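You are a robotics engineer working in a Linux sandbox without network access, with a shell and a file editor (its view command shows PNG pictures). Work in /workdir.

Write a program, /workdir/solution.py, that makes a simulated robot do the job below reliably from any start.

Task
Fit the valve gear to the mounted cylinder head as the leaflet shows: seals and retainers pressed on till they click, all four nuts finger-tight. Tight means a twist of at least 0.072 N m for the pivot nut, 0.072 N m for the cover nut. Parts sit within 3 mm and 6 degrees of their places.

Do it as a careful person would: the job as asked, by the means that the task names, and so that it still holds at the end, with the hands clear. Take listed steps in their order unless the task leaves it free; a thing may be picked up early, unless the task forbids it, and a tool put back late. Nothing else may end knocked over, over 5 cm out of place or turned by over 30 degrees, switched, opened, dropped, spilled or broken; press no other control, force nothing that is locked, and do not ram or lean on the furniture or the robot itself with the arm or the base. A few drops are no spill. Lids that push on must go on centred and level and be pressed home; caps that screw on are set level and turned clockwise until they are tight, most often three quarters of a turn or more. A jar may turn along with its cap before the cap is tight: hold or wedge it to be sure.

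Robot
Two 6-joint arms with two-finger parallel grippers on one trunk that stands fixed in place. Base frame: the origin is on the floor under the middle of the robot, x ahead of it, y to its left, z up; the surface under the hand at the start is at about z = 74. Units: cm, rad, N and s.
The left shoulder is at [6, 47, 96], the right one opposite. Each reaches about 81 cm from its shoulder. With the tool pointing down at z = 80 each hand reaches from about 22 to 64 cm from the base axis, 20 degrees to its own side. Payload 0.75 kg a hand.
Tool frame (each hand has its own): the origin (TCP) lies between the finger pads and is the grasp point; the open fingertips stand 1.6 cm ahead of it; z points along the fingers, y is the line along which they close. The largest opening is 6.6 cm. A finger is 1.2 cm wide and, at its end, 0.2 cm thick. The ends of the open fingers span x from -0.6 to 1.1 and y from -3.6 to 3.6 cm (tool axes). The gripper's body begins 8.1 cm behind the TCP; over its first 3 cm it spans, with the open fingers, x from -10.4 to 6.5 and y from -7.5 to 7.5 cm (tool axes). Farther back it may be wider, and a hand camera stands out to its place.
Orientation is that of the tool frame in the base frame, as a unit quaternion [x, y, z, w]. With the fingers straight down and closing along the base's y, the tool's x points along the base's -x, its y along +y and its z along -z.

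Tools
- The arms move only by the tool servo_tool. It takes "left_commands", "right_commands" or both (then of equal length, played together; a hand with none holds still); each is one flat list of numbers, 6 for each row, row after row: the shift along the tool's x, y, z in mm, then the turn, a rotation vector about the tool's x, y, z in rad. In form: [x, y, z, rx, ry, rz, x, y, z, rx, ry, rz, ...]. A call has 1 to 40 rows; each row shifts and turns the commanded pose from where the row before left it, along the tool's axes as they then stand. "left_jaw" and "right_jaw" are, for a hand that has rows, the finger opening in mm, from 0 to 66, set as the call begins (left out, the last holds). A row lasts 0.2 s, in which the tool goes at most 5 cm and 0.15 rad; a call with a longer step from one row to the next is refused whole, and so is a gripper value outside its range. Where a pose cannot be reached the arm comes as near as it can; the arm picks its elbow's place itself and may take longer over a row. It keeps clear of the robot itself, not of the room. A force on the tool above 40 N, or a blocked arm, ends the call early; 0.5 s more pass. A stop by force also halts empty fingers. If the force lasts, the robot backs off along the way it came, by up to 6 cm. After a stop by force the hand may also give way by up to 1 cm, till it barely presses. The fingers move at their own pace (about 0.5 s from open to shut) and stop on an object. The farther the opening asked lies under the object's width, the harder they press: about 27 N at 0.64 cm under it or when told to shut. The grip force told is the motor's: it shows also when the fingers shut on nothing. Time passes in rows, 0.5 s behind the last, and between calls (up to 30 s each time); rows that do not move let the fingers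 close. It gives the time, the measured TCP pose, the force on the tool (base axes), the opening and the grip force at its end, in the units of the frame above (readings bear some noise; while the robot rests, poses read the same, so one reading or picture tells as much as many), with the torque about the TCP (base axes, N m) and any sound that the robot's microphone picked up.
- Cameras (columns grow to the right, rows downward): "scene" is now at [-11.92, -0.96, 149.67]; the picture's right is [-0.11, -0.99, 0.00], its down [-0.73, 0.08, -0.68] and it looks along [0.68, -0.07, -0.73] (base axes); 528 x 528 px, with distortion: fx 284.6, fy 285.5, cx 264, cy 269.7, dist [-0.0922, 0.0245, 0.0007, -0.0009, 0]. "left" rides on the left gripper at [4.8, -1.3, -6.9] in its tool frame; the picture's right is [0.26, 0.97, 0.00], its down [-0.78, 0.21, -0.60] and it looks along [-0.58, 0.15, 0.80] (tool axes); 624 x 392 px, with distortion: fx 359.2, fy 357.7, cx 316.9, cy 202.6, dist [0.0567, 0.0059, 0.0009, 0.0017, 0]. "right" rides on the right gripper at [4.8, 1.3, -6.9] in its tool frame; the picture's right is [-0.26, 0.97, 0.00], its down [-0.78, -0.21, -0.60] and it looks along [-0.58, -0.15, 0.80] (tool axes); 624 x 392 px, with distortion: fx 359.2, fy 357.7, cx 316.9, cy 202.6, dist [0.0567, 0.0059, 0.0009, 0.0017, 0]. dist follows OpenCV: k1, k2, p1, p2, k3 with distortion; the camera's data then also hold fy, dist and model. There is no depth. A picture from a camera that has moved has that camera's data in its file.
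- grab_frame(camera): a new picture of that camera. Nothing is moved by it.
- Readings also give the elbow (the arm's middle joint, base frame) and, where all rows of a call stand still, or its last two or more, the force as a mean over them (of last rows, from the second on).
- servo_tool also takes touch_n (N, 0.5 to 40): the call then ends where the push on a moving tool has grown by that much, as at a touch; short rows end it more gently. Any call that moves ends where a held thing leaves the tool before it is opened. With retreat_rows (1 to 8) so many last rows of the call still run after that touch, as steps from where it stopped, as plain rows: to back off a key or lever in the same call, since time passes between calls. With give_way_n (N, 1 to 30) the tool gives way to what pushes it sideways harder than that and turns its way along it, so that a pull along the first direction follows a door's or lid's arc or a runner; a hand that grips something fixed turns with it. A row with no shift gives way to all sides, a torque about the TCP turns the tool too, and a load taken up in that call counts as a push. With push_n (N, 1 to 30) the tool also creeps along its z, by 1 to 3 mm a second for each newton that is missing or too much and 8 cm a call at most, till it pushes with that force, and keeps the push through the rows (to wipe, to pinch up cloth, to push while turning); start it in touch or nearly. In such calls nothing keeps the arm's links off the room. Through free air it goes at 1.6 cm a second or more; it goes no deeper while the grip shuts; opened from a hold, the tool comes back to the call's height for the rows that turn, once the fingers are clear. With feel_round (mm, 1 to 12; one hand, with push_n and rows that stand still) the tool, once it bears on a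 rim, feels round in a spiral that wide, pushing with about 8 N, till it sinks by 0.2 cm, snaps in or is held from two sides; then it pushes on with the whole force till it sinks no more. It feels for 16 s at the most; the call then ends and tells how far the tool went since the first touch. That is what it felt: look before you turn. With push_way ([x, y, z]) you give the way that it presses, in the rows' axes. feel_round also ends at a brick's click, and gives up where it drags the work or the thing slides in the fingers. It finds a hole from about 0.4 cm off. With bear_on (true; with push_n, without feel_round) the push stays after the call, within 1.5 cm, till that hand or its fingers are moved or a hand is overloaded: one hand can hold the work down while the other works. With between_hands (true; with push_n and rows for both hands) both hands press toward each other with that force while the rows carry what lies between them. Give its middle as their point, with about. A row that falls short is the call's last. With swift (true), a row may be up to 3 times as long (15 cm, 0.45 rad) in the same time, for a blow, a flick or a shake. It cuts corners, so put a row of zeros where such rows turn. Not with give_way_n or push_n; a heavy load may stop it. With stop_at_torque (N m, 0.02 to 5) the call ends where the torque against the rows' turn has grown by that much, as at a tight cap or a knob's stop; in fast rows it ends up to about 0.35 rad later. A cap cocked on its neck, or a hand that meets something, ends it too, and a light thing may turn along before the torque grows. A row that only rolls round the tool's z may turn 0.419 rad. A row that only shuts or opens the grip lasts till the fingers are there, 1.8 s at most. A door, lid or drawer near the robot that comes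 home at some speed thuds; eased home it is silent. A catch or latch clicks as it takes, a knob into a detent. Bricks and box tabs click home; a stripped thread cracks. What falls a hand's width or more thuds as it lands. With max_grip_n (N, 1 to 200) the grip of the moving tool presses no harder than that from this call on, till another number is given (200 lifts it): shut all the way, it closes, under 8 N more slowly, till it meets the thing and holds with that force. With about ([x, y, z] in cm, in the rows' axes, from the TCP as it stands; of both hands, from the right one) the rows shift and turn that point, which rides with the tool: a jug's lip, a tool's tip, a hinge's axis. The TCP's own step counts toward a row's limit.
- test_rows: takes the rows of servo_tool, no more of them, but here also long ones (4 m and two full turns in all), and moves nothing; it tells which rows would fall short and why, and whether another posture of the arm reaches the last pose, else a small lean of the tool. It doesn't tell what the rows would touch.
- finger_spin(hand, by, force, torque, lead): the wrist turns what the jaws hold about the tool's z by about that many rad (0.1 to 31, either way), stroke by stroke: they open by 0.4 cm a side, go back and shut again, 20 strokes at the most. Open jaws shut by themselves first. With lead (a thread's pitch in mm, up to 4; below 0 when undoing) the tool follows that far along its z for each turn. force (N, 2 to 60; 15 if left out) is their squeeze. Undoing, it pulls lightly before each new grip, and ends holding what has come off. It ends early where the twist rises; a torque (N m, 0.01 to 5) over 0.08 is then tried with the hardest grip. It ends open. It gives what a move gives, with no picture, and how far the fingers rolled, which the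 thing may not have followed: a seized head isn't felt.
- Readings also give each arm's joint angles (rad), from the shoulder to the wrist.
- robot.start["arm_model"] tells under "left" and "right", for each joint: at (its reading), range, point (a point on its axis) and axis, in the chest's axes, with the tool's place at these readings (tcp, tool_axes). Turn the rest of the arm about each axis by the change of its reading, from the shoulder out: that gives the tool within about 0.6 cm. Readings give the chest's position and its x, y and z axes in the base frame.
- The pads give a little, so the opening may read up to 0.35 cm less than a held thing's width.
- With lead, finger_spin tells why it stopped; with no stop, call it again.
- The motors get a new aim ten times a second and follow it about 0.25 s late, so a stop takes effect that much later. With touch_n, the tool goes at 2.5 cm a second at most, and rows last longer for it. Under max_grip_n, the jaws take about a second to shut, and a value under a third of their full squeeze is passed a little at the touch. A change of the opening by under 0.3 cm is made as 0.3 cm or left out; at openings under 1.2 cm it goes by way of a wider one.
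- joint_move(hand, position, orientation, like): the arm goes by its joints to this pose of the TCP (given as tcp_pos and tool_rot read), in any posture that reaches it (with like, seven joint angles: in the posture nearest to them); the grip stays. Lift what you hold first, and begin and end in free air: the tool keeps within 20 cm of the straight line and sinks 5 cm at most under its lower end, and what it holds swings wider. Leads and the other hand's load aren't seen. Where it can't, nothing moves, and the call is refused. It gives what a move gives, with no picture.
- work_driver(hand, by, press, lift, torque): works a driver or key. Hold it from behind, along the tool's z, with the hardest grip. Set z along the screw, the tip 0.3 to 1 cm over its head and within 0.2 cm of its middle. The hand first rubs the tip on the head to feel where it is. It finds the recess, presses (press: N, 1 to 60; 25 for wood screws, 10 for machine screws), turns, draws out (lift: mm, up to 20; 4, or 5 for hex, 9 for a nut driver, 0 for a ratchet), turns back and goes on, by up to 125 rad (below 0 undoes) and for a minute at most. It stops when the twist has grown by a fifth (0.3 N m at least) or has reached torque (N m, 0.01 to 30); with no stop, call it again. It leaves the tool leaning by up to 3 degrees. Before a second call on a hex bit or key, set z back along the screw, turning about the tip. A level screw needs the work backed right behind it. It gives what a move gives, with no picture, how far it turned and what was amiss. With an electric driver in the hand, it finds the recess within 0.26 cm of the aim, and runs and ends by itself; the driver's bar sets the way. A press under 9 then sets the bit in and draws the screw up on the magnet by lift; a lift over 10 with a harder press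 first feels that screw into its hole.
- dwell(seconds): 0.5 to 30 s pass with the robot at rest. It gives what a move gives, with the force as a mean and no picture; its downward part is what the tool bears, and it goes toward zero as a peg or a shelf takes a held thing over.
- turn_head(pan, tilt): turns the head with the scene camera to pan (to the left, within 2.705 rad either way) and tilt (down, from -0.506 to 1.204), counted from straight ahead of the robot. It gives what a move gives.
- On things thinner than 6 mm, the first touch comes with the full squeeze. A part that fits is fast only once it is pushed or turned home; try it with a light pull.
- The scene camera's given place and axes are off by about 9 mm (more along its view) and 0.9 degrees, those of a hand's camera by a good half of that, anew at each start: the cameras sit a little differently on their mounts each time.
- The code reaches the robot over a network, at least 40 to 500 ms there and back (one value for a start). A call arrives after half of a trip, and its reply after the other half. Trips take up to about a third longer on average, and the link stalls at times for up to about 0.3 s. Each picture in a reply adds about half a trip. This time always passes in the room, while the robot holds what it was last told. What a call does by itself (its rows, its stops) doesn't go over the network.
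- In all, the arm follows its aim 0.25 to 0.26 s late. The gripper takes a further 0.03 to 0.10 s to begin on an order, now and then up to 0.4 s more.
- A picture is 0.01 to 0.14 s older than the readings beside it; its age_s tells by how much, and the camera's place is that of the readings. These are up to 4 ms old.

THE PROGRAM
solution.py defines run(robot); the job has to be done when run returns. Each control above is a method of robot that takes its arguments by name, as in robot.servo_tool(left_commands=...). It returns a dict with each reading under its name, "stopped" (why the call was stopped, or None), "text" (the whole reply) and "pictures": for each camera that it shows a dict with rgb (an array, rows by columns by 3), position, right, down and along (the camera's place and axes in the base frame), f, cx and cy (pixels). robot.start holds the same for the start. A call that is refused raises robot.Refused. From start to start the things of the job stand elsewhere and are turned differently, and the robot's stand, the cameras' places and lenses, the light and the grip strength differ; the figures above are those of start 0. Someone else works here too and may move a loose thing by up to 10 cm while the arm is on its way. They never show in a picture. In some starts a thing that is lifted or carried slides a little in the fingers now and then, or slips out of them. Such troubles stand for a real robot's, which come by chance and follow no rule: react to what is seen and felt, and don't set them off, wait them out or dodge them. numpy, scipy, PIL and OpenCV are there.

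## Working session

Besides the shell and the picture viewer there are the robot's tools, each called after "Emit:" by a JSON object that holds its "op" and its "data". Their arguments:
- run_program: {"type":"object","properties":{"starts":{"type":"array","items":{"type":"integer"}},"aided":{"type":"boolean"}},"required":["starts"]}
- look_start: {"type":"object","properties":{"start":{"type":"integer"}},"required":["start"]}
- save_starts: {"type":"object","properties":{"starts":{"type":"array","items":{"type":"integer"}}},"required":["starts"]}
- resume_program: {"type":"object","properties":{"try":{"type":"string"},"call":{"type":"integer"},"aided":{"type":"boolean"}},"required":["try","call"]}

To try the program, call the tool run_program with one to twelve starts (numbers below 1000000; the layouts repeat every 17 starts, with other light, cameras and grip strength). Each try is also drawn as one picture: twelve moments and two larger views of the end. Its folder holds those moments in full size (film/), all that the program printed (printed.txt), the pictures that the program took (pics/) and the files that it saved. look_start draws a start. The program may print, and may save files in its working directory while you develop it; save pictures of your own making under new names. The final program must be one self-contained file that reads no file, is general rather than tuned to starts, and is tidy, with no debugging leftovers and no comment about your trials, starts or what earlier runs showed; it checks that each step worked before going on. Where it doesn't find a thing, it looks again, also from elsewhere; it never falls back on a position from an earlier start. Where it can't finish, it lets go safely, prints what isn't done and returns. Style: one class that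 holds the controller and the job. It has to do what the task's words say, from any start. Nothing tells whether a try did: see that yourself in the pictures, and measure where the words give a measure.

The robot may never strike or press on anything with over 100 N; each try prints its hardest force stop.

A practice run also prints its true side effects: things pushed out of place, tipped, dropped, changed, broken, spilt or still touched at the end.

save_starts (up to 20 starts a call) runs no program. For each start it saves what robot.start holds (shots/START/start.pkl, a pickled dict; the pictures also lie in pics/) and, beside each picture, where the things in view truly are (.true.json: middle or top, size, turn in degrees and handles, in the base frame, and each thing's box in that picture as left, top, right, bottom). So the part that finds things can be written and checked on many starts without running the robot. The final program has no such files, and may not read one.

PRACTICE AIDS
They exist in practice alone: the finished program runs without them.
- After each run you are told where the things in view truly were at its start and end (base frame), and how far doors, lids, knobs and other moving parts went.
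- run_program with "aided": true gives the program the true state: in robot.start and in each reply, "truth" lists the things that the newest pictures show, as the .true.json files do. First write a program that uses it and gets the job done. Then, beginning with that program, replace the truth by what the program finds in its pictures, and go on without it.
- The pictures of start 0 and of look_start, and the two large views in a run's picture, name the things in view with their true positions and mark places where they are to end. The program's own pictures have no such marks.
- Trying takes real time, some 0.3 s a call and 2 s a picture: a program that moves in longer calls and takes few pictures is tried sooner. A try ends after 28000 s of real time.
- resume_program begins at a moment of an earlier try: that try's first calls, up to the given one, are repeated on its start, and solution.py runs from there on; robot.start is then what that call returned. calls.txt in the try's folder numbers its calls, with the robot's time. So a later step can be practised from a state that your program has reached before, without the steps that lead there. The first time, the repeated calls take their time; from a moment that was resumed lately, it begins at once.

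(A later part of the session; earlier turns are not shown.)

```bash
cd /workdir; cat src/e_drive.py src/f_see.py
```

```text
# ----------------------------------------------------------------------------- the job

# A joint trails its command by bias + way * play + load * sag + way * |load| * drag (degrees, N m).
LAG = np.array([[0, 0.14, 0, 0], [0, 0.45, -0.13, 0.06], [0, 0.42, -0.05, 0], [0, 0.15, -0.6, 0], [0, 0.2, -0.3, 0],
                [0, 0.12, 0, 0]]) * DEG
LAG_SPREAD = np.array([[0.1, 0.05, 0, 0], [0.4, 0.25, 0.04, 0.03], [0.3, 0.2, 0.06, 0.02], [0.15, 0.05, 0.3, 0],
                       [0.2, 0.08, 0.3, 0], [0.2, 0.05, 0, 0]]) * DEG
LAG_NOISE = np.array([0.06, 0.1, 0.13, 0.12, 0.13, 0.14]) * DEG
COMMAND_NOISE = np.repeat([0.07, 0.15 * DEG], 3)
GIVE = np.array([0.33, 0.33, 0.3, 0.6, 0.55, 1.0]) * DEG

# What the readings miss: six joint offsets, three joints' bending, the base's place, the hand's seat.
ERROR_SPREAD = np.r_[np.array([1.2, 1.2, 1.5, 4, 4, 5, 0.05, 0.1, 0.3]) * DEG, [0.15] * 3, [0.08] * 3, [0.3 * DEG] * 3]
BENDING = [1, 2, 4]

# The hands keep ahead of this x while they are below this z.
TRUNK = (18.2, 86.3)


class Trouble(Exception):
    pass


class ValveGearJob:
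    """Drives both arms by their cameras and fits the valve gear, part by part."""

    def __init__(self, robot):
        self.robot, self.reply, self.sounds = robot, robot.start, []
        self.forms = part_forms()
        self.clouds = {name: cloud_of(form) for name, form in self.forms.items()}
        self.shell = cloud_of(shape(fingers_form(6.6, True).solids[-4:]), 1.5)
        self.things, self.sightings, self.seats, self.head = [], [], assembly(None), None
        self.shunned, self.tried = collections.Counter(), None
        self.lost_at, self.dropped, self.barren = None, set(), []
        self.arms = [self.new_arm(name, 18 * k) for k, name in enumerate(("left", "right"))]
        self.belief = np.diag(np.tile(ERROR_SPREAD, 2) ** 2)
        self.take_in(robot.start)

    def new_arm(self, name, first):
        start = self.robot.start
        links = links_of(start["arm_model"][name], np.array(start["chest position"]))
        mount = inv(self.read_pose(start, name)) @ view_of(start["pictures"][name]).read
        return Record(name=name, links=links, side=np.sign(links.shoulder[1]), mount=mount, error=np.zeros(18),
                      slots=np.arange(first, first + 18), lag=LAG.copy(), lag_cover=[np.diag(s ** 2) for s in LAG_SPREAD],
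                      aim=None, command=None, way=np.zeros(6), synced=False, holds=None, parked=False, bench=np.array([150.0, 120.0, 84.0]))

    # ------------------------------------------------------------------------ readings

    @staticmethod
    def read_pose(reply, name):
        return pose(reply[name + "_tcp_pos"], axes=Rotation.from_quat(reply[name + "_tool_rot"]).as_matrix())

    def call(self, control, **arguments):
        try:
            reply = getattr(self.robot, control)(**arguments)
        except self.robot.Refused as refusal:
            raise Trouble(f"the robot refused a call ({refusal})") from refusal
        self.take_in(reply)
        return reply

    def take_in(self, reply):
        self.reply = reply
        self.sounds += [word for word in ("click", "snap", "thud", "crack") if word in reply["text"]]
        weights = np.repeat([100, 700], 3)
        for arm in self.arms:
            q = np.array(reply[arm.name + "_joint angles"])[JOINTS] * arm.links.signs
            miss = step_between(forward(arm.links, q), self.read_pose(reply, arm.name)) * weights
            rates = jacobian_of(arm.links, q) * weights[:, None]
            arm.q = q + np.linalg.solve(rates.T @ rates + np.eye(6) * 1500 ** 2, rates.T @ miss)
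            arm.opening, arm.squeeze = reply[arm.name + "_grip_width"], reply[arm.name + "_finger_force"]
            arm.force = np.array(reply.get(arm.name + "_mean force", reply[arm.name + "_contact_force"]))

    # ------------------------------------------------------------- where the hands truly are

    @staticmethod
    def joint_error(arm, q):
        error = arm.error[:6].copy()
        error[BENDING] += arm.error[6:9] * weight_on(arm.links, q)[BENDING]
        return error

    def tool(self, arm, q=None):
        q = arm.q if q is None else q
        place = shifted(forward(arm.links, q + self.joint_error(arm, q)), arm.error[9:12])
        return place @ nudged(np.eye(4), arm.error[12:])

    def joints_for(self, arm, tool):
        """The joint readings at which the tool truly has this pose, or None if there are none."""
        q = inverse(arm.links, shifted(tool @ inv(nudged(np.eye(4), arm.error[12:])), -arm.error[9:12]))
        if q is not None:
            q = wrap(q - self.joint_error(arm, q - arm.error[:6]))
            if np.all((q > arm.links.limits[:, 0] + 0.02) & (q < arm.links.limits[:, 1] - 0.02)) and q[2] > 0.33:
                return q
        return None

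    def joints_near(self, arm, tool):
        """Like joints_for, but leans the tool a little about its fingertips where that brings it within reach."""
        tip = apply(tool, [0, 0, 1.6])
        for angle in np.arange(0, 7, 1.5) * DEG:
            for axis in np.vstack([np.eye(3), -np.eye(3)]):
                swing = turn(axis * angle)
                q = self.joints_for(arm, pose(tip - swing @ tip, axes=swing) @ tool)
                if q is not None:
                    return q
        return None

    def error_rates(self, arm, q, point):
        """How a pose seen at this point moves with each of the arm's errors."""
        tool, points, axes = forward(arm.links, q + self.joint_error(arm, q), True)
        joints = np.vstack([np.cross(axes, point - points).T, axes.T])
        return np.c_[joints, (joints * weight_on(arm.links, q))[:, BENDING], np.eye(6)[:, :3],
                     carried_to(point, tool[:3, 3]) @ np.kron(np.eye(2), tool[:3, :3])]

    # ------------------------------------------------------------------------- motion

    @staticmethod
    def lag_terms(arm, q, way):
        load = weight_on(arm.links, q)
        return np.c_[np.ones(6), way, load, way * np.abs(load)]

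    def lag_at(self, arm, q, way):
        return np.sum(arm.lag * self.lag_terms(arm, q, way), 1)

    def resting_aim(self, arm):
        """The joint commands under which the arm stays where it is."""
        return arm.q + self.lag_at(arm, arm.q, np.zeros(6))

    @staticmethod
    def doubt_lag(arm):
        for cover, noise in zip(arm.lag_cover, LAG_NOISE):
            cover[0, 0] += (4 * noise) ** 2

    def learn_lag(self, arm, distance):
        """After a move through free air, updates how far each joint trails its command."""
        terms = self.lag_terms(arm, arm.q, arm.way)
        noise = LAG_NOISE ** 2 + np.linalg.pinv(jacobian_of(arm.links, arm.q)) ** 2 @ COMMAND_NOISE ** 2
        for j, cover in enumerate(arm.lag_cover):
            cover[0, 0] += (LAG_NOISE[j] * (0.2 + 0.04 * min(distance, 25))) ** 2
            if abs(arm.way[j]) > 0.95:
                gain = cover @ terms[j] / (terms[j] @ cover @ terms[j] + noise[j])
                arm.lag[j] += gain * np.clip(arm.aim[j] - arm.q[j] - arm.lag[j] @ terms[j], -1.5 * DEG, 1.5 * DEG)
                cover -= np.outer(gain, terms[j] @ cover)
        arm.lag[:, 1] = arm.lag[:, 1].clip(0.3 * LAG[:, 1], 2.5 * LAG[:, 1])

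    def sync(self, arm, q=None):
        """Commands the arm by an absolute pose, so that its command is known exactly again."""
        q = self.resting_aim(arm) if q is None else q
        place, arm.synced = forward(arm.links, q), True
        self.call("joint_move", hand=arm.name, position=place[:3, 3].tolist(),
                  orientation=Rotation.from_matrix(place[:3, :3]).as_quat().tolist(),
                  like=np.insert(q * arm.links.signs, 2, 0).tolist())
        arm.aim, arm.command = q, place

    def send(self, arm, aims, opening=None, **options):
        """Plays joint commands, a row each; tells whether they ran through."""
        rows = []
        for aim in aims:
            start, goal = arm.command, forward(arm.links, aim)
            step = step_between(start, goal)
            count = int(max(norm(step[:3]) / 4.8, norm(step[3:]) / 0.145)) + 1
            for k in range(count):
                rest = inv(arm.command) @ nudged(start, step * (k + 1) / count)
                shift, swing = np.round(rest[:3, 3], 2), np.round(turn_vector(rest), 3)
                rows.append([*shift * 10, *swing])
                arm.command = arm.command @ pose(shift, axes=turn(swing))
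        if opening is not None:
            options[arm.name + "_jaw"] = float(np.clip(opening * 10, 0, 66))
        arm.aim, arm.parked = aims[-1], False
        for first in range(0, len(rows), 40):
            reply = self.call("servo_tool", **{arm.name + "_commands": np.ravel(rows[first:first + 40]).tolist()}, **options)
            stopped = reply["stopped"] or "commanded pose" in reply["text"]
            if stopped:
                arm.aim, arm.synced = self.resting_aim(arm), False
                arm.command = forward(arm.links, arm.aim)
                self.doubt_lag(arm)
            if arm.holds and ("left the tool" in reply["text"] or arm.opening < 0.4 * arm.holds.hold.width):
                self.tried = None
                raise Trouble(f"the {arm.holds.thing.name} has left the fingers")
            if stopped:
                return False
        return True

    def glide(self, arm, path, speed=4.0, free=True, push=None, pause=0, **options):
        """Moves through joint waypoints, leading each joint by its lag; speed is in cm a row."""
        path = np.array([arm.q, *path])
        poses = [forward(arm.links, q) for q in path]
        steps = np.array([step_between(a, b) for a, b in zip(poses, poses[1:])])
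        lengths = np.max([np.linalg.norm(steps[:, :3], axis=1), np.linalg.norm(steps[:, 3:], axis=1) * 28,
                          np.abs(np.diff(path, axis=0)).max(1) * 24], 0)
        marks = np.r_[0, np.cumsum(lengths + 1e-9)]
        count = int(marks[-1] / speed + (2.5 if marks[-1] > 2 * speed else 1.0))
        pace = np.minimum(np.minimum(np.arange(count) + 0.6, count - np.arange(count) - 0.4), 2)
        middle, edge = self.lag_at(arm, arm.q, np.zeros(6)), self.lag_at(arm, arm.q, np.ones(6))
        moving = np.ptp(path, axis=0) > 0.35 * LAG_NOISE
        way, last, aims = ((arm.aim - arm.q - middle) / (edge - middle)).clip(-1, 1), arm.q, []
        for mark in np.cumsum(pace) / pace.sum() * marks[-1]:
            q = np.array([np.interp(mark, marks, column) for column in path.T])
            way, last, lead = (way + (q - last) / (0.2 * LAG_NOISE)).clip(-1, 1) * moving, q, 0
            if push is not None:
                lead = GIVE * (jacobian_of(arm.links, q)[:3].T @ push) / 100
                way = (lead / (0.1 * DEG)).clip(-1, 1)
            aims.append(q + self.lag_at(arm, q, way) + lead)
        arm.way = way
        done = self.send(arm, [arm.aim] * pause + aims, **options)
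        if free and push is None:
            if not done:
                raise Trouble("the arm was stopped on its way")
            self.learn_lag(arm, marks[-1])
        return done

    def line(self, arm, goals, start=None):
        """Joint waypoints along straight lines through the tool poses, or None if they leave the reach."""
        here, path = self.tool(arm) if start is None else start, []
        for goal in goals:
            step = step_between(here, goal)
            count = int(max(norm(step[:3]) / 1.0, norm(step[3:]) / 0.1)) + 1
            path += [self.joints_near(arm, blend(here, goal, (k + 1) / count)) for k in range(count)]
            here = goal
        if any(q is None for q in path) or np.abs(np.diff([path[0], *path], axis=0)).max() > 0.8:
            return None
        return path

    def slide(self, arm, *goals, speed=1.5, **options):
        path = self.line(arm, goals)
        if path is None:
            raise Trouble("a pose is out of reach")
        return self.glide(arm, path, speed, **options)

    def wiggle(self, arm, goal, radius, loops):
        """Moves to a pose while the wrist draws small circles."""
        end, count = self.joints_near(arm, goal), 8 * loops
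        if end is None:
            raise Trouble("a pose is out of reach")
        path, angles = np.linspace(arm.q, end, count + 1)[1:], np.arange(1, count + 1) * math.pi / 4
        swing = radius / arm.links.hand * np.minimum(np.minimum(angles / 4, (angles[-1] - angles) / 2), 1)
        path[:, 3] += swing * np.sin(angles) / max(math.sin(end[4]), 0.4)
        path[:, 4] += swing * np.cos(angles)
        return self.glide(arm, path, max(radius, norm(step_between(self.tool(arm), goal)[:3]) / count), free=False)

    def settle(self, arm, goal, across, height, point=(0, 0, 1.4), turned=1.2 * DEG, tries=5, free=True):
        """Corrects the tool till a point that rides with it lies where the goal has it, asking less with each try."""
        for count in range(tries):
            here, slack = self.tool(arm), 1.25 ** count
            miss = (apply(goal, point) - apply(here, point)) / slack
            if norm(miss[:2]) < across and abs(miss[2]) < height and norm(step_between(here, goal)[3:]) < turned * slack:
                return
            end = self.joints_near(arm, goal)
            if count and norm(miss) > 0.25 and end is not None:
                arm.lag[:, 0] += 0.7 * (end - arm.q).clip(-1.5 * DEG, 1.5 * DEG)
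                self.doubt_lag(arm)
            self.slide(arm, goal, speed=0.6, free=free)

    def grip(self, arm, opening, rows=3, **options):
        """Sets the fingers while the arm stays where it is."""
        return self.send(arm, [self.resting_aim(arm)] * rows, opening, **options)

    def shut(self, arm, force):
        """Closes the fingers with this force, and waits till they stand still."""
        for _ in range(8):
            was = arm.opening
            self.grip(arm, 0, 4, max_grip_n=force)
            if was - arm.opening < 0.03:
                break

    # ------------------------------------------------------------------------- seeing

    def look(self, arm):
        """A hand's view; it also tells how a held thing lies in the fingers."""
        view = view_of(self.robot.grab_frame(camera=arm.name)["pictures"][arm.name])
        view.arm, view.q, view.opening = arm, arm.q.copy(), arm.opening
        view.held = [(fingers_form(round(arm.opening, 2)), inv(arm.mount))]
        view.pose, arm.view = self.tool(arm) @ arm.mount, view
        if arm.holds:
            view.shows_load = self.in_hand(view)
            view.held.append((arm.holds.thing.form, inv(arm.mount) @ arm.holds.place))
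        return view

    def in_hand(self, view):
        """Finds how the held thing lies between the fingers; tells whether the picture shows it."""
        held, best = view.arm.holds, None
        tool, scale = self.tool(view.arm, view.q), min(held.thing.form.radius, 2)
        held.thing.pose = tool @ held.place
        carry = carried_to(held.thing.pose[:3, 3], apply(tool, [0, 0, 1.4]))
        for shift, swing in ((0.1, 1.5), (0.4, 6.0), (0.5, 15.0)):
            spread = np.r_[shift, 0.03, shift, np.array([0.5, swing, 0.5]) * DEG * scale]
            found = self.search(view, held.thing, carry @ spread_along(tool, spread) @ carry.T)
            if best is None or found.score > best.score + 0.08:
                best = found
            if best.score > (0.6 if swing < 2 else 0.5) and best.surprise < 3:
                break
        if best.score > 0.35:
            held.place = inv(tool) @ best.pose
        return best.score > 0.35

    def find_mount(self, arm, views):
        """Finds the camera's place on the hand from the fingertips' outlines; tells whether they fit."""
        cover = spread_along(arm.mount, [0.7, 0.7, 1.2, *[0.6 * DEG] * 3])
        places = [pose(arm.mount[:3, 2] * shift) for shift in np.linspace(-2.2, 2.2, 19)]
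        shown = [(Record(**{**vars(view), "pose": arm.mount, "held": []}), fingers_form(round(view.opening, 2)))
                 for view in views]
        starts = [fit(view, form, np.eye(4), cover, start=start).pose
                  for view, form in shown for start in sweep(view, form, places, 90, keep=4)]
        fits = max(([fit(view, form, np.eye(4), cover, reach=5, start=start) for view, form in shown] for start in starts),
                   key=lambda row: sum(f.score for f in row))
        self.note("fingers", np.array([f.score for f in fits]), np.array([f.pose[2, 3] for f in fits]))
        if np.mean([f.score for f in fits]) < 0.55:
            return False
        info = np.linalg.inv(cover) + sum(f.info for f in fits)
        step = np.linalg.solve(info, sum(f.info @ step_between(np.eye(4), f.measured) for f in fits))
        arm.mount = inv(nudged(np.eye(4), step)) @ arm.mount
        for view in views:
            view.held = [(view.held[0][0], inv(arm.mount))]
            view.pose = self.tool(arm, view.q) @ arm.mount
        return True

    def new_thing(self, name, place, doubt=2.0, sure=1.0):
        """A thing that stands on the table about here."""
        toppled = lean_of(place) > 1
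        height, tilt = (0.4, 0.08) if name == "gasket" else (0.03, 0.015) if toppled else (0.01, 0.001)
        turned = 1e-3 if PERIOD[name] == 0 and abs(place[2, 2]) > 0.99 else 0.15
        spread = np.array([doubt, doubt, height, tilt, tilt, turned])
        return Record(name=name, form=self.forms[name], pose=place, rest=place, spread=spread, slots=None, seat=None,
                      base=None, sure=sure)

    def forget(self, thing):
        """Strikes a thing, and what rests on it, from the list."""
        if thing:
            self.things = [other for other in self.things if other is not thing and other.base is not thing]
            if thing.seat:
                thing.seat.part = None

    def lose(self, thing, dropped):
        """Notes that a thing has to be found anew, and whether it may have toppled."""
        self.forget(thing)
        self.lost_at, self.barren = middle_of(thing), []
        if dropped:
            self.dropped.add(thing.name)

    def sight_noise(self, view, thing):
        """What the arm's play and a picture's blur add to a sighting, as a covariance."""
        eye, point = view.pose[:3, 3], thing.pose[:3, 3]
        rates = carried_to(point, self.tool(view.arm, view.q)[:3, 3]) * np.repeat([0.035, 0.1 * DEG], 3)
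        ray, pixel = point - eye, norm(point - eye) / (view.f * thing.form.radius)
        depth = np.r_[ray * 0.5 * pixel, 0, 0, 0]
        return rates @ rates.T + np.outer(depth, depth) + np.diag(np.repeat([0, pixel], 3) ** 2)

    def doubt_of(self, view, thing):
        """The covariance of the pose at which this view should show the thing."""
        rates = self.error_rates(view.arm, view.q, thing.pose[:3, 3])
        if thing.slots is None:
            cover = rates @ self.belief[np.ix_(view.arm.slots, view.arm.slots)] @ rates.T + np.diag(thing.spread ** 2)
        else:
            slots, rates = np.r_[view.arm.slots, thing.slots], np.c_[rates, -np.eye(6)]
            cover = rates @ self.belief[np.ix_(slots, slots)] @ rates.T
        return 2 * (cover + self.sight_noise(view, thing))

    def blockers(self, view, thing):
        """The things that may stand between the camera and this one."""
        eye, middle = view.pose[:3, 3], middle_of(thing)
        out = []
        for other in self.things:
            to = middle_of(other) - eye
            along = np.clip(to @ unit(middle - eye), 0, norm(middle - eye))
            if other is not thing and norm(to - unit(middle - eye) * along) < other.form.radius + thing.form.radius:
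                out.append((other.form, other.pose))
        return out

    def search(self, view, thing, cover):
        """The best fit of a thing's shape within its doubt."""
        ray = middle_of(thing) - view.pose[:3, 3]
        flat, size = np.eye(3) - np.outer(unit(ray), unit(ray)), thing.form.radius * view.f / norm(ray)
        across = math.sqrt(np.linalg.eigvalsh(flat @ cover[:3, :3] @ flat)[-1]) * view.f / norm(ray)
        depth = math.sqrt(unit(ray) @ cover[:3, :3] @ unit(ray))
        others, starts = self.blockers(view, thing), [thing.pose]
        if across > 4:
            shares = (0, -0.8, 0.8, -1.6, 1.6) if depth / norm(ray) * size > 2.5 else (0,)
            places = [shifted(thing.pose, unit(ray) * depth * share) for share in shares]
            starts = sweep(view, thing.form, places, min(2.5 * across + 4, 110), others)
        fits = [fit(view, thing.form, thing.pose, cover, others, min(8.0, 3 + 2 * across), start) for start in starts]
        return max(fits, key=lambda f: f.score * min(f.length, 12) / 12 - 0.004 * f.surprise ** 2)

    def sight(self, view, thing, least):
        """Looks for a thing where it is believed to be; a sighting corrects it and the arm's errors."""
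        view.pose = self.tool(view.arm, view.q) @ view.arm.mount
        if thing.name == "stand":
            thing.form = stand_form([rod.offset[1, 3] for rod in self.things if rod.base is thing])
        found = self.search(view, thing, self.doubt_of(view, thing))
        if found.score < least or found.length < 8 or found.surprise > 5:
            return None
        self.record(view, thing, found)
        return found

    def pose_in(self, view, thing):
        """The pose of the head or the stand as this very view shows it."""
        found = self.sight(view, thing, 0.3)
        return found.pose if found else thing.pose

    def record(self, view, thing, found):
        spin = np.r_[0, 0, 0, thing.pose[:3, 2]] * (PERIOD[thing.name] == 0)
        noise = self.sight_noise(view, thing) + np.outer(spin, spin) + np.eye(6) * 1e-9
        weight = found.info - found.info @ np.linalg.solve(found.info + np.linalg.inv(noise), found.info)
        if thing.slots is None:
            thing.pose = thing.rest = nudged(thing.rest, step_between(thing.rest, found.pose) * [1, 1, 0, 0, 0, 1])
            thing.spread = np.r_[5, 5, thing.spread[2:]]
        relative = inv(view.pose) @ found.pose
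        self.sightings.append(Record(arm=view.arm, q=view.q, thing=thing, weight=weight,
                                     relative=inv(view.pose) @ found.measured))
        self.calibrate()
        view.pose = self.tool(view.arm, view.q) @ view.arm.mount
        found.pose = view.pose @ relative

    def calibrate(self):
        """Solves for the arms' errors and the things' poses that explain all sightings best."""
        things = list({id(s.thing): s.thing for s in self.sightings}.values())
        for k, thing in enumerate(things):
            thing.slots = np.arange(6) + 36 + 6 * k
        stiffness = 1 / np.concatenate([ERROR_SPREAD, ERROR_SPREAD] + [thing.spread for thing in things]) ** 2
        for _ in range(6):
            info = np.diag(stiffness)
            pull = -stiffness * np.concatenate([arm.error for arm in self.arms]
                                               + [step_between(thing.rest, thing.pose) for thing in things])
            for s in self.sightings:
                seen = self.tool(s.arm, s.q) @ s.arm.mount @ s.relative
                miss = step_between(s.thing.pose, seen)
                slots, rates = np.r_[s.arm.slots, s.thing.slots], np.c_[self.error_rates(s.arm, s.q, seen[:3, 3]), -np.eye(6)]
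                s.misfit = math.sqrt(max(miss @ s.weight @ miss, 0))
                weighted = rates.T @ s.weight * min(1, 4 / (s.misfit + 1e-9))
                info[np.ix_(slots, slots)] += weighted @ rates
                pull[slots] -= weighted @ miss
            self.belief = np.linalg.inv(info)
            step = self.belief @ pull
            for arm in self.arms:
                arm.error = arm.error + step[arm.slots]
            for thing in things:
                thing.pose = nudged(thing.pose, step[thing.slots])
            if step @ info @ step < 1:
                break
        for thing in self.things:
            if thing.base:
                thing.pose = thing.base.pose @ thing.offset
```

```bash
cd /workdir; cat src/g_plan.py
```

```text
    # ----------------------------------------------------------------------- planning

    def clearance(self, tool, opening, skip=None, load=None, limit=1.5):
        """How far the hand, and a (shape, pose in the hand) that it carries, keep from the things, table and trunk."""
        x, _, z = apply(tool, self.shell).T
        gap = min(limit, z.min() - TABLE - 0.6, np.maximum(x - TRUNK[0], z - TRUNK[1]).min())
        hand = fingers_form(round(min(opening, 6.6), 1), True)
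        for form, place in [(hand, tool)] + ([(load[0], tool @ load[1])] if load else []):
            back, middle = inv(place), apply(place, form.centre)
            low = apply(place, form.corners)[:, 2].min()
            for thing in self.things:
                if thing is not skip and norm(middle_of(thing) - middle) < form.radius + thing.form.radius + limit:
                    cloud = self.clouds[thing.name]
                    cloud = cloud[cloud @ thing.pose[2, :3] > low - thing.pose[2, 3] - limit - 1]
                    gap = gap_to(form, apply(back @ thing.pose, cloud), gap)
        return gap

    def room(self, arm, tool, opening, limit=1.5):
        """The clearance of a hand with what it now holds."""
        held = arm.holds
        if not held:
            return self.clearance(tool, opening, limit=limit)
        low = apply(tool @ held.place, held.thing.form.corners)[:, 2].min() - TABLE
        return min(self.clearance(tool, arm.opening, held.thing, (held.thing.form, held.place), limit), low + 0.5)

    def strain(self, arm, *tools):
        """How ill a pose, and those that follow it in one motion, suit the arm; infinite out of reach."""
        worst, last = 0.0, None
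        for tool in tools:
            q = self.joints_for(arm, tool)
            if (q is None or q[2] < 0.42 or q[4] < 0.2 or abs(q[5]) > 2.98
                    or (last is not None and np.abs(q - last).max() > 1.6)):
                return math.inf
            cost = (3 * (max(0.8 - q[2], 0) / 0.4) ** 2 + max(0.55 - q[4], 0) * 3 + max(abs(q[5]) - 2.8, 0) * 5
                    + 0.3 * abs(q[3]))
            worst, last = max(worst, cost if last is None else 0.6 * cost), q
        return worst

    @staticmethod
    def holds_of(name):
        """All the ways to hold a part: the tool's pose in its frame, and the pose, maybe askew, in which it is taken."""
        holds, tilts = [], np.arange(0, 76 if name == "rod" else 51, 5) * DEG
        for (x, y, z, heading, width, cost), tilt, over in itertools.product(grips_of(name), tilts, (0, 1)):
            z = z if name == "gasket" else max(z, 0.56 * math.sin(tilt) + (0.2 if name == "cover nut" else 0.1))
            slant = abs(tilt - 30 * DEG) if over else tilt + 30 * DEG
            for skew in np.array([0, -15, 15, -30, 30] if x and PERIOD[name] > math.pi else [0]) * DEG:
                holds.append(Record(place=hand_pose([x, y, z], heading, tilt, over), width=width,
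                                    take=hand_pose([x, y, z], heading + skew, tilt, over),
                                    kind=(x, y, heading, over, round(tilt / (20 * DEG))),
                                    span=width / math.cos(skew) + 2.2 * abs(math.tan(skew)), slant=(slant / (30 * DEG)) ** 2,
                                    cost=cost + tilt + 4 * max(tilt - 35 * DEG, 0) + 7 * abs(skew)))
        return holds

    @staticmethod
    def turns_of(place, period):
        """The poses in which a thing of this symmetry looks as it does at the place."""
        step = period or 10 * DEG
        return [place @ pose(yaw=step * k) for k in range(round(2 * math.pi / step))]

    @staticmethod
    def dip_of(tool, opening):
        """By how much a pose has to be raised to keep the fingertips off the table."""
        return max(TABLE + 0.04 - apply(tool, fingers_form(round(opening, 1)).corners)[:, 2].min(), 0.0)

    @staticmethod
    def rise_of(thing):
        """How far a thing has to be lifted to come free."""
        if thing.seat:
            return max(TABLE + thing.seat.entry + 1.0 - thing.pose[2, 3], 1.8)
        return 3.4 if thing.base else 1.8

    def stand_off(self, arm, tool, skip):
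        """A pose behind and above a grasp from which the camera sees the thing, or None."""
        for back, up in ((5, 2), (4, 4), (6, 0.5), (2, 6), (3, 1.5), (1.5, 3.5)):
            place = shifted(tool, up * UP - back * tool[:3, 2])
            _, down, along = apply(inv(place @ arm.mount), apply(tool, [0, 0, 1.6]))
            if abs(down) < 0.44 * along and self.strain(arm, tool, place) < math.inf and all(
                    self.clearance(blend(shifted(tool, 1.2 * UP), place, share), 2.5 + share, skip) > 0.4 for share in (1, 0.5)):
                return place
        return None

    def reach_cost(self, arm, thing, place, grip, width, least=0.14):
        """The cost of taking or leaving a thing at this place, with the tool at the pose grip in its frame."""
        dip = self.dip_of(place @ grip, width)
        tool, things, gap = shifted(place @ grip, dip * UP), self.things, 1.5
        for up in (0, 1.2):
            gap = self.clearance(shifted(tool, up * UP), width + 0.9, thing, limit=gap)
            if gap < least or dip > 0.4:
                return math.inf
        self.things = [Record(**{**vars(thing), "pose": place})]
        own = self.clearance(tool, width + 0.7, limit=0.3)
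        self.things = things
        if own < least - 0.02 or self.stand_off(arm, tool, thing) is None:
            return math.inf
        return 1.5 * max(1.2 - gap, 0) ** 2 + 3 * (0.3 - own) + 12 * dip

    def depth_for(self, place, grip, width, spot, thing=None):
        """How low the hand can take a part toward its seat, and the hand's least clearance on the way."""
        lowest, least, z, step = math.inf, 0.6, spot.entry + 1, 0.6
        while step > 0.1 and lowest > spot.leave:
            gap = self.clearance(shifted(place, (z - spot.place[2, 3]) * UP) @ grip, width + 0.4, thing, limit=0.6)
            if gap >= 0.14:
                lowest, least = z, min(least, gap)
            elif lowest == math.inf:
                break
            else:
                step /= 2
            z = max(lowest - step, spot.leave)
        return lowest, least

    def seat_cost(self, hold, place, spot, thing):
        lowest, least = self.depth_for(place, hold.place, hold.width, spot, thing)
        if lowest > max(min(spot.entry - 1.2, spot.gates[-1] - 0.4), spot.leave + 0.01):
            return math.inf
        for angle in (20, 40, 60) if "nut" in spot.name else ():
            turned = place @ pose(UP * (spot.leave - spot.place[2, 3]), -angle * DEG) @ hold.place
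            least = min(least, self.clearance(turned, hold.width + 0.8, thing, limit=0.6))
        return 0.6 * (lowest - spot.leave) + 2 * (0.6 - least) if least >= 0.14 else math.inf

    def choices(self, arm, grip, places, moves=(), rise=0.0):
        """Rows of (strain, pose), best first, for the places that the arm reaches, also after moves or a rise."""
        tools = np.array([move @ grip for move in (np.eye(4), *moves)])
        rows = [(self.strain(arm, *(place @ tools), *[shifted(place @ grip, rise * UP)] * bool(rise)), place) for place in places]
        return sorted([row for row in rows if row[0] < math.inf], key=lambda row: row[0])

    @staticmethod
    def cheapest(rows, extra):
        """The row of (cost, choice) that is best once a further, slowly reckoned cost is added."""
        best = (math.inf, None)
        for cost, choice in rows:
            if cost >= best[0] - 0.05:
                break
            best = min(best, (cost + extra(choice), choice), key=lambda row: row[0])
        return best

    @staticmethod
    def ranked(ways, rough, exact, count):
        """The best rows of (exact cost, way); a way's rough cost is no higher and quick to reckon."""
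        rows = []
        for way in sorted(ways, key=rough):
            if rough(way) == math.inf or (len(rows) >= count and rough(way) > rows[count - 1][0]):
                break
            rows = sorted(rows + [(exact(way), way)], key=lambda row: row[0])
        return [row for row in rows[:count] if row[0] < math.inf]

    def ways_for(self, thing):
        """For each arm and hold, the poses of the thing in which the arm reaches it."""
        starts = self.turns_of(thing.pose, PERIOD[thing.name])
        if has_toppled(thing):
            starts += [start @ pose(2 * thing.form.centre, axes=turn([math.pi, 0, 0])) for start in starts]
        ways = [Record(arm=arm, hold=hold, take=None, taking=self.choices(arm, hold.take, starts, rise=self.rise_of(thing)))
                for arm in self.arms for hold in self.holds_of(thing.name)]
        for way in ways:
            way.hold.cost += 1.5 * self.shunned[way.arm.name, way.hold.kind]
            way.rough_take = way.taking[0][0] + way.hold.cost if way.taking else math.inf
        return ways

    def take_cost(self, thing, way):
        way.take = way.take or self.cheapest(way.taking,
                                             lambda at: self.reach_cost(way.arm, thing, at, way.hold.take, way.hold.span))
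        return way.take[0] + way.hold.cost

    def takers(self, thing, ways, count):
        return self.ranked(ways, lambda way: way.rough_take, lambda way: self.take_cost(thing, way), count)

    def plan_carry(self, thing, spot):
        """How to take a thing on toward its seat: straight there, or first to a better place or stance."""
        if has_toppled(thing) and thing.name != "rod":
            return self.plan_righting(thing)
        ends, ways = self.turns_of(self.head.pose @ spot.place, spot.period), self.ways_for(thing)
        if not self.takers(thing, ways, 1):
            return None
        turns = [pose(UP, -angle * DEG) for angle in (30, 60) if "nut" in thing.name]
        fine = 0.1 if thing.name in ("gasket", "cover", "pivot nut", "cover nut") else 0.6
        for way in ways:
            way.fit, way.fitting = None, self.choices(way.arm, way.hold.place, ends, turns, spot.entry + 1.3 - spot.place[2, 3])
            way.rough_fit = way.fitting[0][0] + fine * way.hold.slant if way.fitting else math.inf

        def fit_cost(way):
            way.fit = way.fit or self.cheapest(way.fitting, lambda at: self.seat_cost(way.hold, at, spot, thing))
            return way.fit[0] + fine * way.hold.slant

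        plan = None
        for cost, way in self.ranked(ways, lambda w: w.rough_take + w.rough_fit,
                                     lambda w: self.take_cost(thing, w) + fit_cost(w), 1):
            plan = Record(cost=cost, arm=way.arm, hold=way.hold, start=way.take[1], end=way.fit[1], final=True)
        if plan and (plan.cost < 4.5 or thing.name == "gasket"):
            return plan
        sides = [[way for way in ways if way.arm is arm] for arm in self.arms]
        takers = [row for side in sides for row in self.takers(thing, side, 10)]
        fitters = [row for side in sides * bool(takers)
                   for row in self.ranked(side, lambda w: w.rough_fit + w.hold.cost, lambda w: fit_cost(w) + w.hold.cost, 7)]
        return self.plan_stop(thing, takers, fitters, plan) if fitters else plan

    def plan_stop(self, thing, takers, fitters, plan):
        """Improves on a plan, if it can, by setting the thing down where a better hold can take it over."""
        rows = []
        for turns in self.free_poses(thing):
            legs = [sorted([(cost + strain, (way, at)) for cost, way in ways
                            for strain, at in self.choices(way.arm, way.hold.place, turns)[:3]], key=lambda leg: leg[0])
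                    for ways in (takers, fitters)]
            if all(legs):
                rows.append((legs[0][0][0] + legs[1][0][0] + 2.5, legs))
        for rough, legs in sorted(rows, key=lambda row: row[0])[:80]:
            if plan and rough > plan.cost - 0.3:
                break
            best = [self.cheapest(side[:6], lambda leg: self.reach_cost(leg[0].arm, thing, leg[1], leg[0].hold.place,
                                                                        leg[0].hold.width)) for side in legs]
            cost = best[0][0] + best[1][0] + 2.5
            if cost < (plan.cost if plan else math.inf):
                way, end = best[0][1]
                plan = Record(cost=cost, arm=way.arm, hold=way.hold, start=way.take[1], end=end, final=False)
        return plan

    def footprints(self, thing):
        """Points on the bench that other things stand on or over."""
        points = np.vstack([apply(other.pose, self.clouds[other.name][::5]) for other in self.things if other is not thing])
        return points * [1, 1, 0] + (TABLE + 0.1) * UP

    def free_places(self, thing, count):
        """The roomiest places of the bench for a thing, not far from the middle of the arms' reach."""
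        taken, rows, chosen = self.footprints(thing), [], []
        radius = np.linalg.norm(thing.form.corners[:, :2], axis=1).max()
        for x, y in itertools.product(np.arange(radius - 23, 10, 1.5), np.arange(radius - 38, 38 - radius, 2)):
            place = apply(self.head.pose, [x, y, 0]) * [1, 1, 0] + TABLE * UP
            room = np.linalg.norm(taken - place, axis=1).min() - 0.75 * radius
            if room > 0.8 and max(-x, abs(y) - 5) > 9 + 0.7 * radius:
                rows.append((min(room, 4.0) - 0.08 * abs(place[1]) - 0.1 * abs(place[0] - 37), place))
        for _, place in sorted(rows, key=lambda row: -row[0]):
            if len(chosen) < count and all(norm(place - other) > 4 for other in chosen):
                chosen.append(place)
        return chosen

    def free_holes(self):
        """The stand's empty holes, as seats."""
        return [seat("rod", stand, 0, y, 0.4, [3.0], 0.6, 0.2) for stand in self.things if stand.name == "stand"
                for y in (2, -2) if not any(rod.base is stand and rod.offset[1, 3] * y > 0 for rod in self.things)]

    def free_poses(self, thing):
        """Ways to leave a thing for a while, each as the poses in which it looks the same."""
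        yaws = np.arange(0, PERIOD[thing.name] or 1e-3, 15 * DEG)
        if thing.name == "rod":
            poses = [hole.base.pose @ hole.place for hole in self.free_holes()]
        elif thing.name == "gasket":
            poses = [sticks.pose @ pose(0.8 * UP, yaw) for sticks in self.things if sticks.name == "sticks" for yaw in yaws]
        else:
            taken = self.footprints(thing)
            poses = [pose(place, yaw) for place in self.free_places(thing, 11) for yaw in yaws]
            poses = [place for place in poses if gap_to(thing.form, apply(inv(place), taken), 1.0) > 0.8]
        return [self.turns_of(place, PERIOD[thing.name] or 20 * DEG) for place in poses]

    def plan_righting(self, thing):
        """How to pinch a toppled part so that the hand can then turn it upright, or nearly."""
        rows, places = [], self.free_places(thing, 5)
        for arm, (point, line, width), side, tilt, over in itertools.product(
                self.arms, pinches_of(thing.name), (1, -1), np.array([10, 20, 30, 35, 40, 45]) * DEG, (0, 1)):
            across = thing.pose[:3, :3] @ line
            axes = tool_axes(bearing(across) + side * math.pi / 2, tilt, over)
            tool = pose(apply(thing.pose, point) - 1.1 * axes[:, 2], axes=axes)
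            tool = shifted(tool, self.dip_of(tool, width) * UP)
            grip, kind = inv(thing.pose) @ tool, (round(yaw_of(tool @ pose(axes=about_y(math.pi)))), over)
            left = max(self.slant_in_hand(thing, grip)[0] - 55 * DEG, 0)
            if abs(across[2]) < 0.25:
                cost = self.strain(arm, tool, shifted(tool, 1.8 * UP)) + tilt + 1.5 * self.shunned[arm.name, kind]
                hold = Record(place=grip, take=grip, width=width, span=width, kind=kind)
                rows.append((cost + (left / (30 * DEG)) ** 2, Record(arm=arm, hold=hold, start=thing.pose, end=None,
                                                                     final=False, left=left)))

        def further(plan):
            cost = self.reach_cost(plan.arm, thing, thing.pose, plan.hold.place, plan.hold.width)
            if cost < math.inf:
                cost += self.plan_release(plan.arm, thing, plan.hold.place, plan.hold.width, places)[0]
            return cost - (plan.left / (30 * DEG)) ** 2

        cost, plan = self.cheapest(sorted(rows, key=lambda row: row[0]), further)
        return plan and Record(**vars(plan), cost=cost)

    @staticmethod
    def slant_in_hand(thing, grip):
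        """By what angle, and about which of the tool's axes, a held part leans when the fingers point down."""
        top = grip[2, :3] * (-np.sign(grip[2, 2]) if thing.name in TWO_ENDED else 1)
        return math.acos(np.clip(-top[2], -1, 1)), unit(np.cross(-UP, top))

    def plan_release(self, arm, thing, grip, width, places):
        """The cost and the tool's pose for letting a part go low over the bench, as upright as the hand can hold it."""
        (slant, axis), rows = self.slant_in_hand(thing, grip), []
        for tilt in np.unique(np.minimum(np.arange(30, 66, 5) * DEG, slant)):
            tool = pose(axes=tool_axes(0, 0, 0) @ turn(-axis * tilt))
            part = apply(tool @ inv(grip), thing.form.corners)
            low = min(part[:, 2].min(), apply(tool, fingers_form(round(width + 1.2, 1)).corners)[:, 2].min(),
                      apply(tool, self.shell)[:, 2].min() - 1.0) - 0.15
            tool, fall = shifted(tool, [*-part.mean(0)[:2], -low]), part[:, 2].min() - low
            for place, yaw in itertools.product(places * bool(fall < 1.3), np.arange(0, 360, 20) * DEG):
                at = pose(place, yaw) @ tool
                cost = self.strain(arm, at, shifted(at, -2.5 * at[:3, 2]), shifted(at, 2 * UP))
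                cost += 0.3 * max(self.head.pose[0, 3] - 13 - place[0], 0)
                rows.append((cost + ((slant - tilt) / (30 * DEG)) ** 2 + 0.5 * fall, at))

        def crowding(at):
            gap = self.clearance(at, width + 1.2, thing, (thing.form, inv(grip)), 0.5)
            return 0.0 if gap >= 0.5 else math.inf

        return self.cheapest(sorted(rows, key=lambda row: row[0]), crowding)

    def within_reach(self, thing, spot, place):
        """Whether, when its turn comes, a hand can take a part from this place, and from a little beside it too."""
        things, earlier = self.things, self.seats[:self.seats.index(spot)]
        gone = {other.name for other in earlier} - {spot.name}
        self.things = [other for other in things if other is not thing and (other.seat or other.name not in gone)]
        self.things += [self.new_thing(other.name, self.head.pose @ other.place) for other in earlier if not other.part]
        fine = all(self.plan_carry(self.new_thing(thing.name, shifted(place, 0.5 * way)), spot)
                   for way in (level(bearing((self.head.pose - place)[:2, 3])), level(0)))
        self.things = things
        return fine

    def pushers(self):
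        """What can push a part: shut fingers, a rod in the hand, or one that is first taken from the stand."""
        out, foot = [], pose(0.25 * UP)
        for arm in self.arms:
            if arm.holds:
                load = (arm.holds.thing.form, arm.holds.place)
                out.append(Record(arm=arm, grip=foot @ inv(arm.holds.place), load=load, rod=None, cost=0.0))
            else:
                out += [Record(arm=arm, grip=hand_pose((0.2 + 0.56 * math.sin(tilt)) * UP, 0, tilt, over), load=None,
                               rod=None, cost=tilt + 0.5 * (1 - over))
                        for tilt in np.arange(0, 51, 10) * DEG for over in (0, 1)]
        for rod in [rod for rod in self.loose("rod") if rod.base and not any(arm.holds for arm in self.arms)]:
            out += [Record(arm=way.arm, grip=foot @ way.hold.place, load=(rod.form, inv(way.hold.place)), rod=rod,
                           cost=cost + 2 + 0.5 * (way.hold.place[2, 0] < -0.2), hold=way.hold, start=way.take[1])
                    for cost, way in self.takers(rod, self.ways_for(rod), 44)]
        return out

    def plan_push(self, thing, pushers, way, length):
        """The cost and the means for pushing a part so far along this way."""
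        middle = middle_of(thing) * [1, 1, 0] + TABLE * UP
        points = apply(thing.pose, self.clouds[thing.name]) - middle
        behind = 1.4 - (points @ way)[np.abs(points @ np.cross(way, UP)) < 0.6].min()
        shift, rows = (length + 1.0) * way, []
        for pusher, place in itertools.product(pushers, self.turns_of(pose(middle - behind * way), 15 * DEG)):
            tool = place @ pusher.grip
            cost = self.strain(pusher.arm, tool, shifted(tool, shift), shifted(tool, 3.5 * UP))
            rows.append((pusher.cost + cost, Record(**vars(pusher), place=place, shift=shift)))

        def crowding(push):
            gap = 1.0
            for share, up in ((0, 0), (1, 0), (0.5, 0), (0, 2)):
                tool = shifted(push.place @ push.grip, share * shift + up * UP)
                gap = self.clearance(tool, 0.6 if push.load else 0, thing if share else push.rod, push.load, gap)
                if gap < 0.3:
                    return math.inf
            return (5 + 20 * self.shunned[push.arm.name, "push"]) * (1 - gap) ** 2

        return self.cheapest(sorted(rows, key=lambda row: row[0]), crowding)

    def plan_shove(self, thing, spot):
        """The next push on the shortest free way to a place where a hand can take the part, or None."""
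        others = np.vstack([apply(other.pose, self.clouds[other.name]) for other in self.things if other is not thing])
        pushers, ways = self.pushers(), [level(yaw_of(self.head.pose) + k * math.pi / 8) for k in range(16)]

        def gap(shift):
            return gap_to(thing.form, apply(inv(shifted(thing.pose, shift)), others), 0.6)

        least, front, best = gap(0 * UP) - 0.1, self.head.pose[0, 3] - 23 + thing.form.radius, (math.inf, None)
        for distance in np.arange(1.5, 16, 1.5):
            ways = [way for way in ways if gap(distance * way) > least and middle_of(thing)[0] + distance * way[0] > front]
            for way in ways:
                if 1.5 * distance + 1 < best[0] and self.within_reach(thing, spot, shifted(thing.pose, distance * way)):
                    cost, push = self.plan_push(thing, pushers, way, min(distance + 0.5, 3.5))
                    self.note("  shove option", distance, round(bearing(way) / DEG), cost)
                    best = min(best, (cost + 1.5 * distance, push), key=lambda row: row[0])
                    ways = [other for other in ways if other is not way]
        return best[1]

    def plan_press(self, spot):
        """The arm and the tool's axes for pressing a part home; a way that was tried before counts as worse."""
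        rows = []
        for arm, heading, tilt, over in itertools.product(self.arms, np.arange(0, 360, 15), np.arange(0, 41, 5), (0, 1)):
            axes = tool_axes(heading * DEG, tilt * DEG, over)
            tools = [pressing_pose(spot, self.head.pose, axes, z) for z in (spot.place[2, 3], spot.entry + 1.2)]
            turning = norm(step_between(self.tool(arm), tools[0])[3:])
            cost = self.strain(arm, *tools) + 2 * tilt * DEG + 0.2 * turning + 0.5 * arm.parked
            rows.append((cost + 0.6 * self.shunned[arm.name, heading // 60], (arm, heading, tools[0])))

        def crowding(choice):
            room = self.clearance(choice[2], PRESSED[spot.name][1] + 0.6, spot.part, limit=0.4)
            return 6 * (0.4 - room) if room > 0.1 else math.inf

        _, choice = self.cheapest(sorted(rows, key=lambda row: row[0]), crowding)
        if choice is None:
            raise Trouble(f"no hand can press the {spot.name}")
        self.shunned[choice[0].name, choice[1] // 60] += 1
        self.note("PRESS", choice[0].name, choice[1], 180 - lean_of(choice[2]) / DEG, _)
        return choice[0], choice[2][:3, :3]

    def plan_strokes(self, spot, width):
        """The arm, the hand's tilt and the range of headings for turning a nut on its stud."""
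        best = (math.inf, None)
        for arm, tilt, over in itertools.product(self.arms, np.arange(0, 51, 5) * DEG, (0, 1)):
            headings = bearing(self.head.pose[:3, 3] - arm.links.shoulder) + np.arange(120, -121, -10) * DEG
            tools = [stroke_pose(spot, self.head.pose, spot.place[2, 3], heading, tilt, over) for heading in headings]
            costs = np.array([max(self.strain(arm, shifted(tool, up * UP)) for up in (0, 1)) for tool in tools])
            if np.sum(costs < math.inf) < 7 or tilt + costs.min() > best[0]:
                continue
            for k in np.flatnonzero(costs < math.inf):
                room = self.clearance(tools[k], width + 0.9, spot.part, limit=0.5)
                costs[k] += 8 * (0.5 - room) if room > 0 else math.inf
            for steps, extra in ((12, 0.0), (6, 1.0)):
                for k in range(len(headings) - steps):
                    cost = costs[k:k + steps + 1].max() + extra + tilt + 0.5 * over
                    if cost < best[0] and self.line(arm, tools[k:k + steps + 1], tools[k]):
                        best = (cost, Record(arm=arm, tilt=tilt, over=over, first=headings[k], last=headings[k + steps]))
        if best[1] is None:
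            raise Trouble(f"no hand can turn the {spot.name}")
        return best[1]

    def travel(self, arm, goal, opening=None):
        """Takes the hand to a pose through free air, over whatever stands between."""
        for other in self.arms:
            if other is not arm and not other.parked:
                self.park(other)
        end = None if goal is None else self.joints_near(arm, goal)
        if end is None:
            raise Trouble("a pose is out of reach")
        self.swing(arm, end, opening)

    def swing(self, arm, end, opening=None):
        held, width = arm.holds, max(arm.opening, opening or 0)

        def gap(q):
            return self.room(arm, self.tool(arm, q), width, 2.0)

        def raised(q, height):
            tool = self.tool(arm, q)
            rise = max(height - tool[2, 3], 0) / norm((tool[:3, 3] - arm.links.shoulder)[:2])
            return q - [0, min(rise, 0.5), 0, 0, -0.5 * min(rise, 0.5, arm.links.limits[4, 1] - 0.1 - q[4]), 0]

        far = norm(self.tool(arm, end)[:3, 3] - self.tool(arm)[:3, 3]) > 8 or np.abs(end - arm.q).max() > 0.5
        hang = held.thing.form.radius if held else 0
        needs, best = (gap(arm.q), gap(end)), (-math.inf, None)
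        for height in TABLE + np.array([9 + hang if far else 0, 13, 17, 21, 25, 30, 35]):
            path = [arm.q, raised(arm.q, height), raised(end, height), end]
            counts = [int(np.abs(b - a).max() / 0.03) + 1 for a, b in zip(path, path[1:])]
            samples = np.vstack([np.linspace(a, b, n + 1)[1:] for a, b, n in zip(path, path[1:], counts)])
            worst = math.inf
            for q in samples[np.random.default_rng(0).permutation(len(samples))]:
                need = min(1.5, *(0.7 * have + 12 * np.abs(q - at).max() for have, at in zip(needs, (arm.q, end))))
                worst = min(worst, gap(q) - need)
                if worst < min(best[0], 0):
                    break
            best = max(best, (worst, samples), key=lambda row: row[0])
            if worst >= 0:
                break
        if not arm.synced and needs[0] > 1.9:
            self.sync(arm)
        self.glide(arm, best[1], 4.0 if far else 2.0, opening=opening)

    def park(self, arm):
        self.swing(arm, self.joints_for(arm, pose([27, 44 * arm.side, 108], axes=tool_axes(0, 0, 0))))
        arm.parked = True
```

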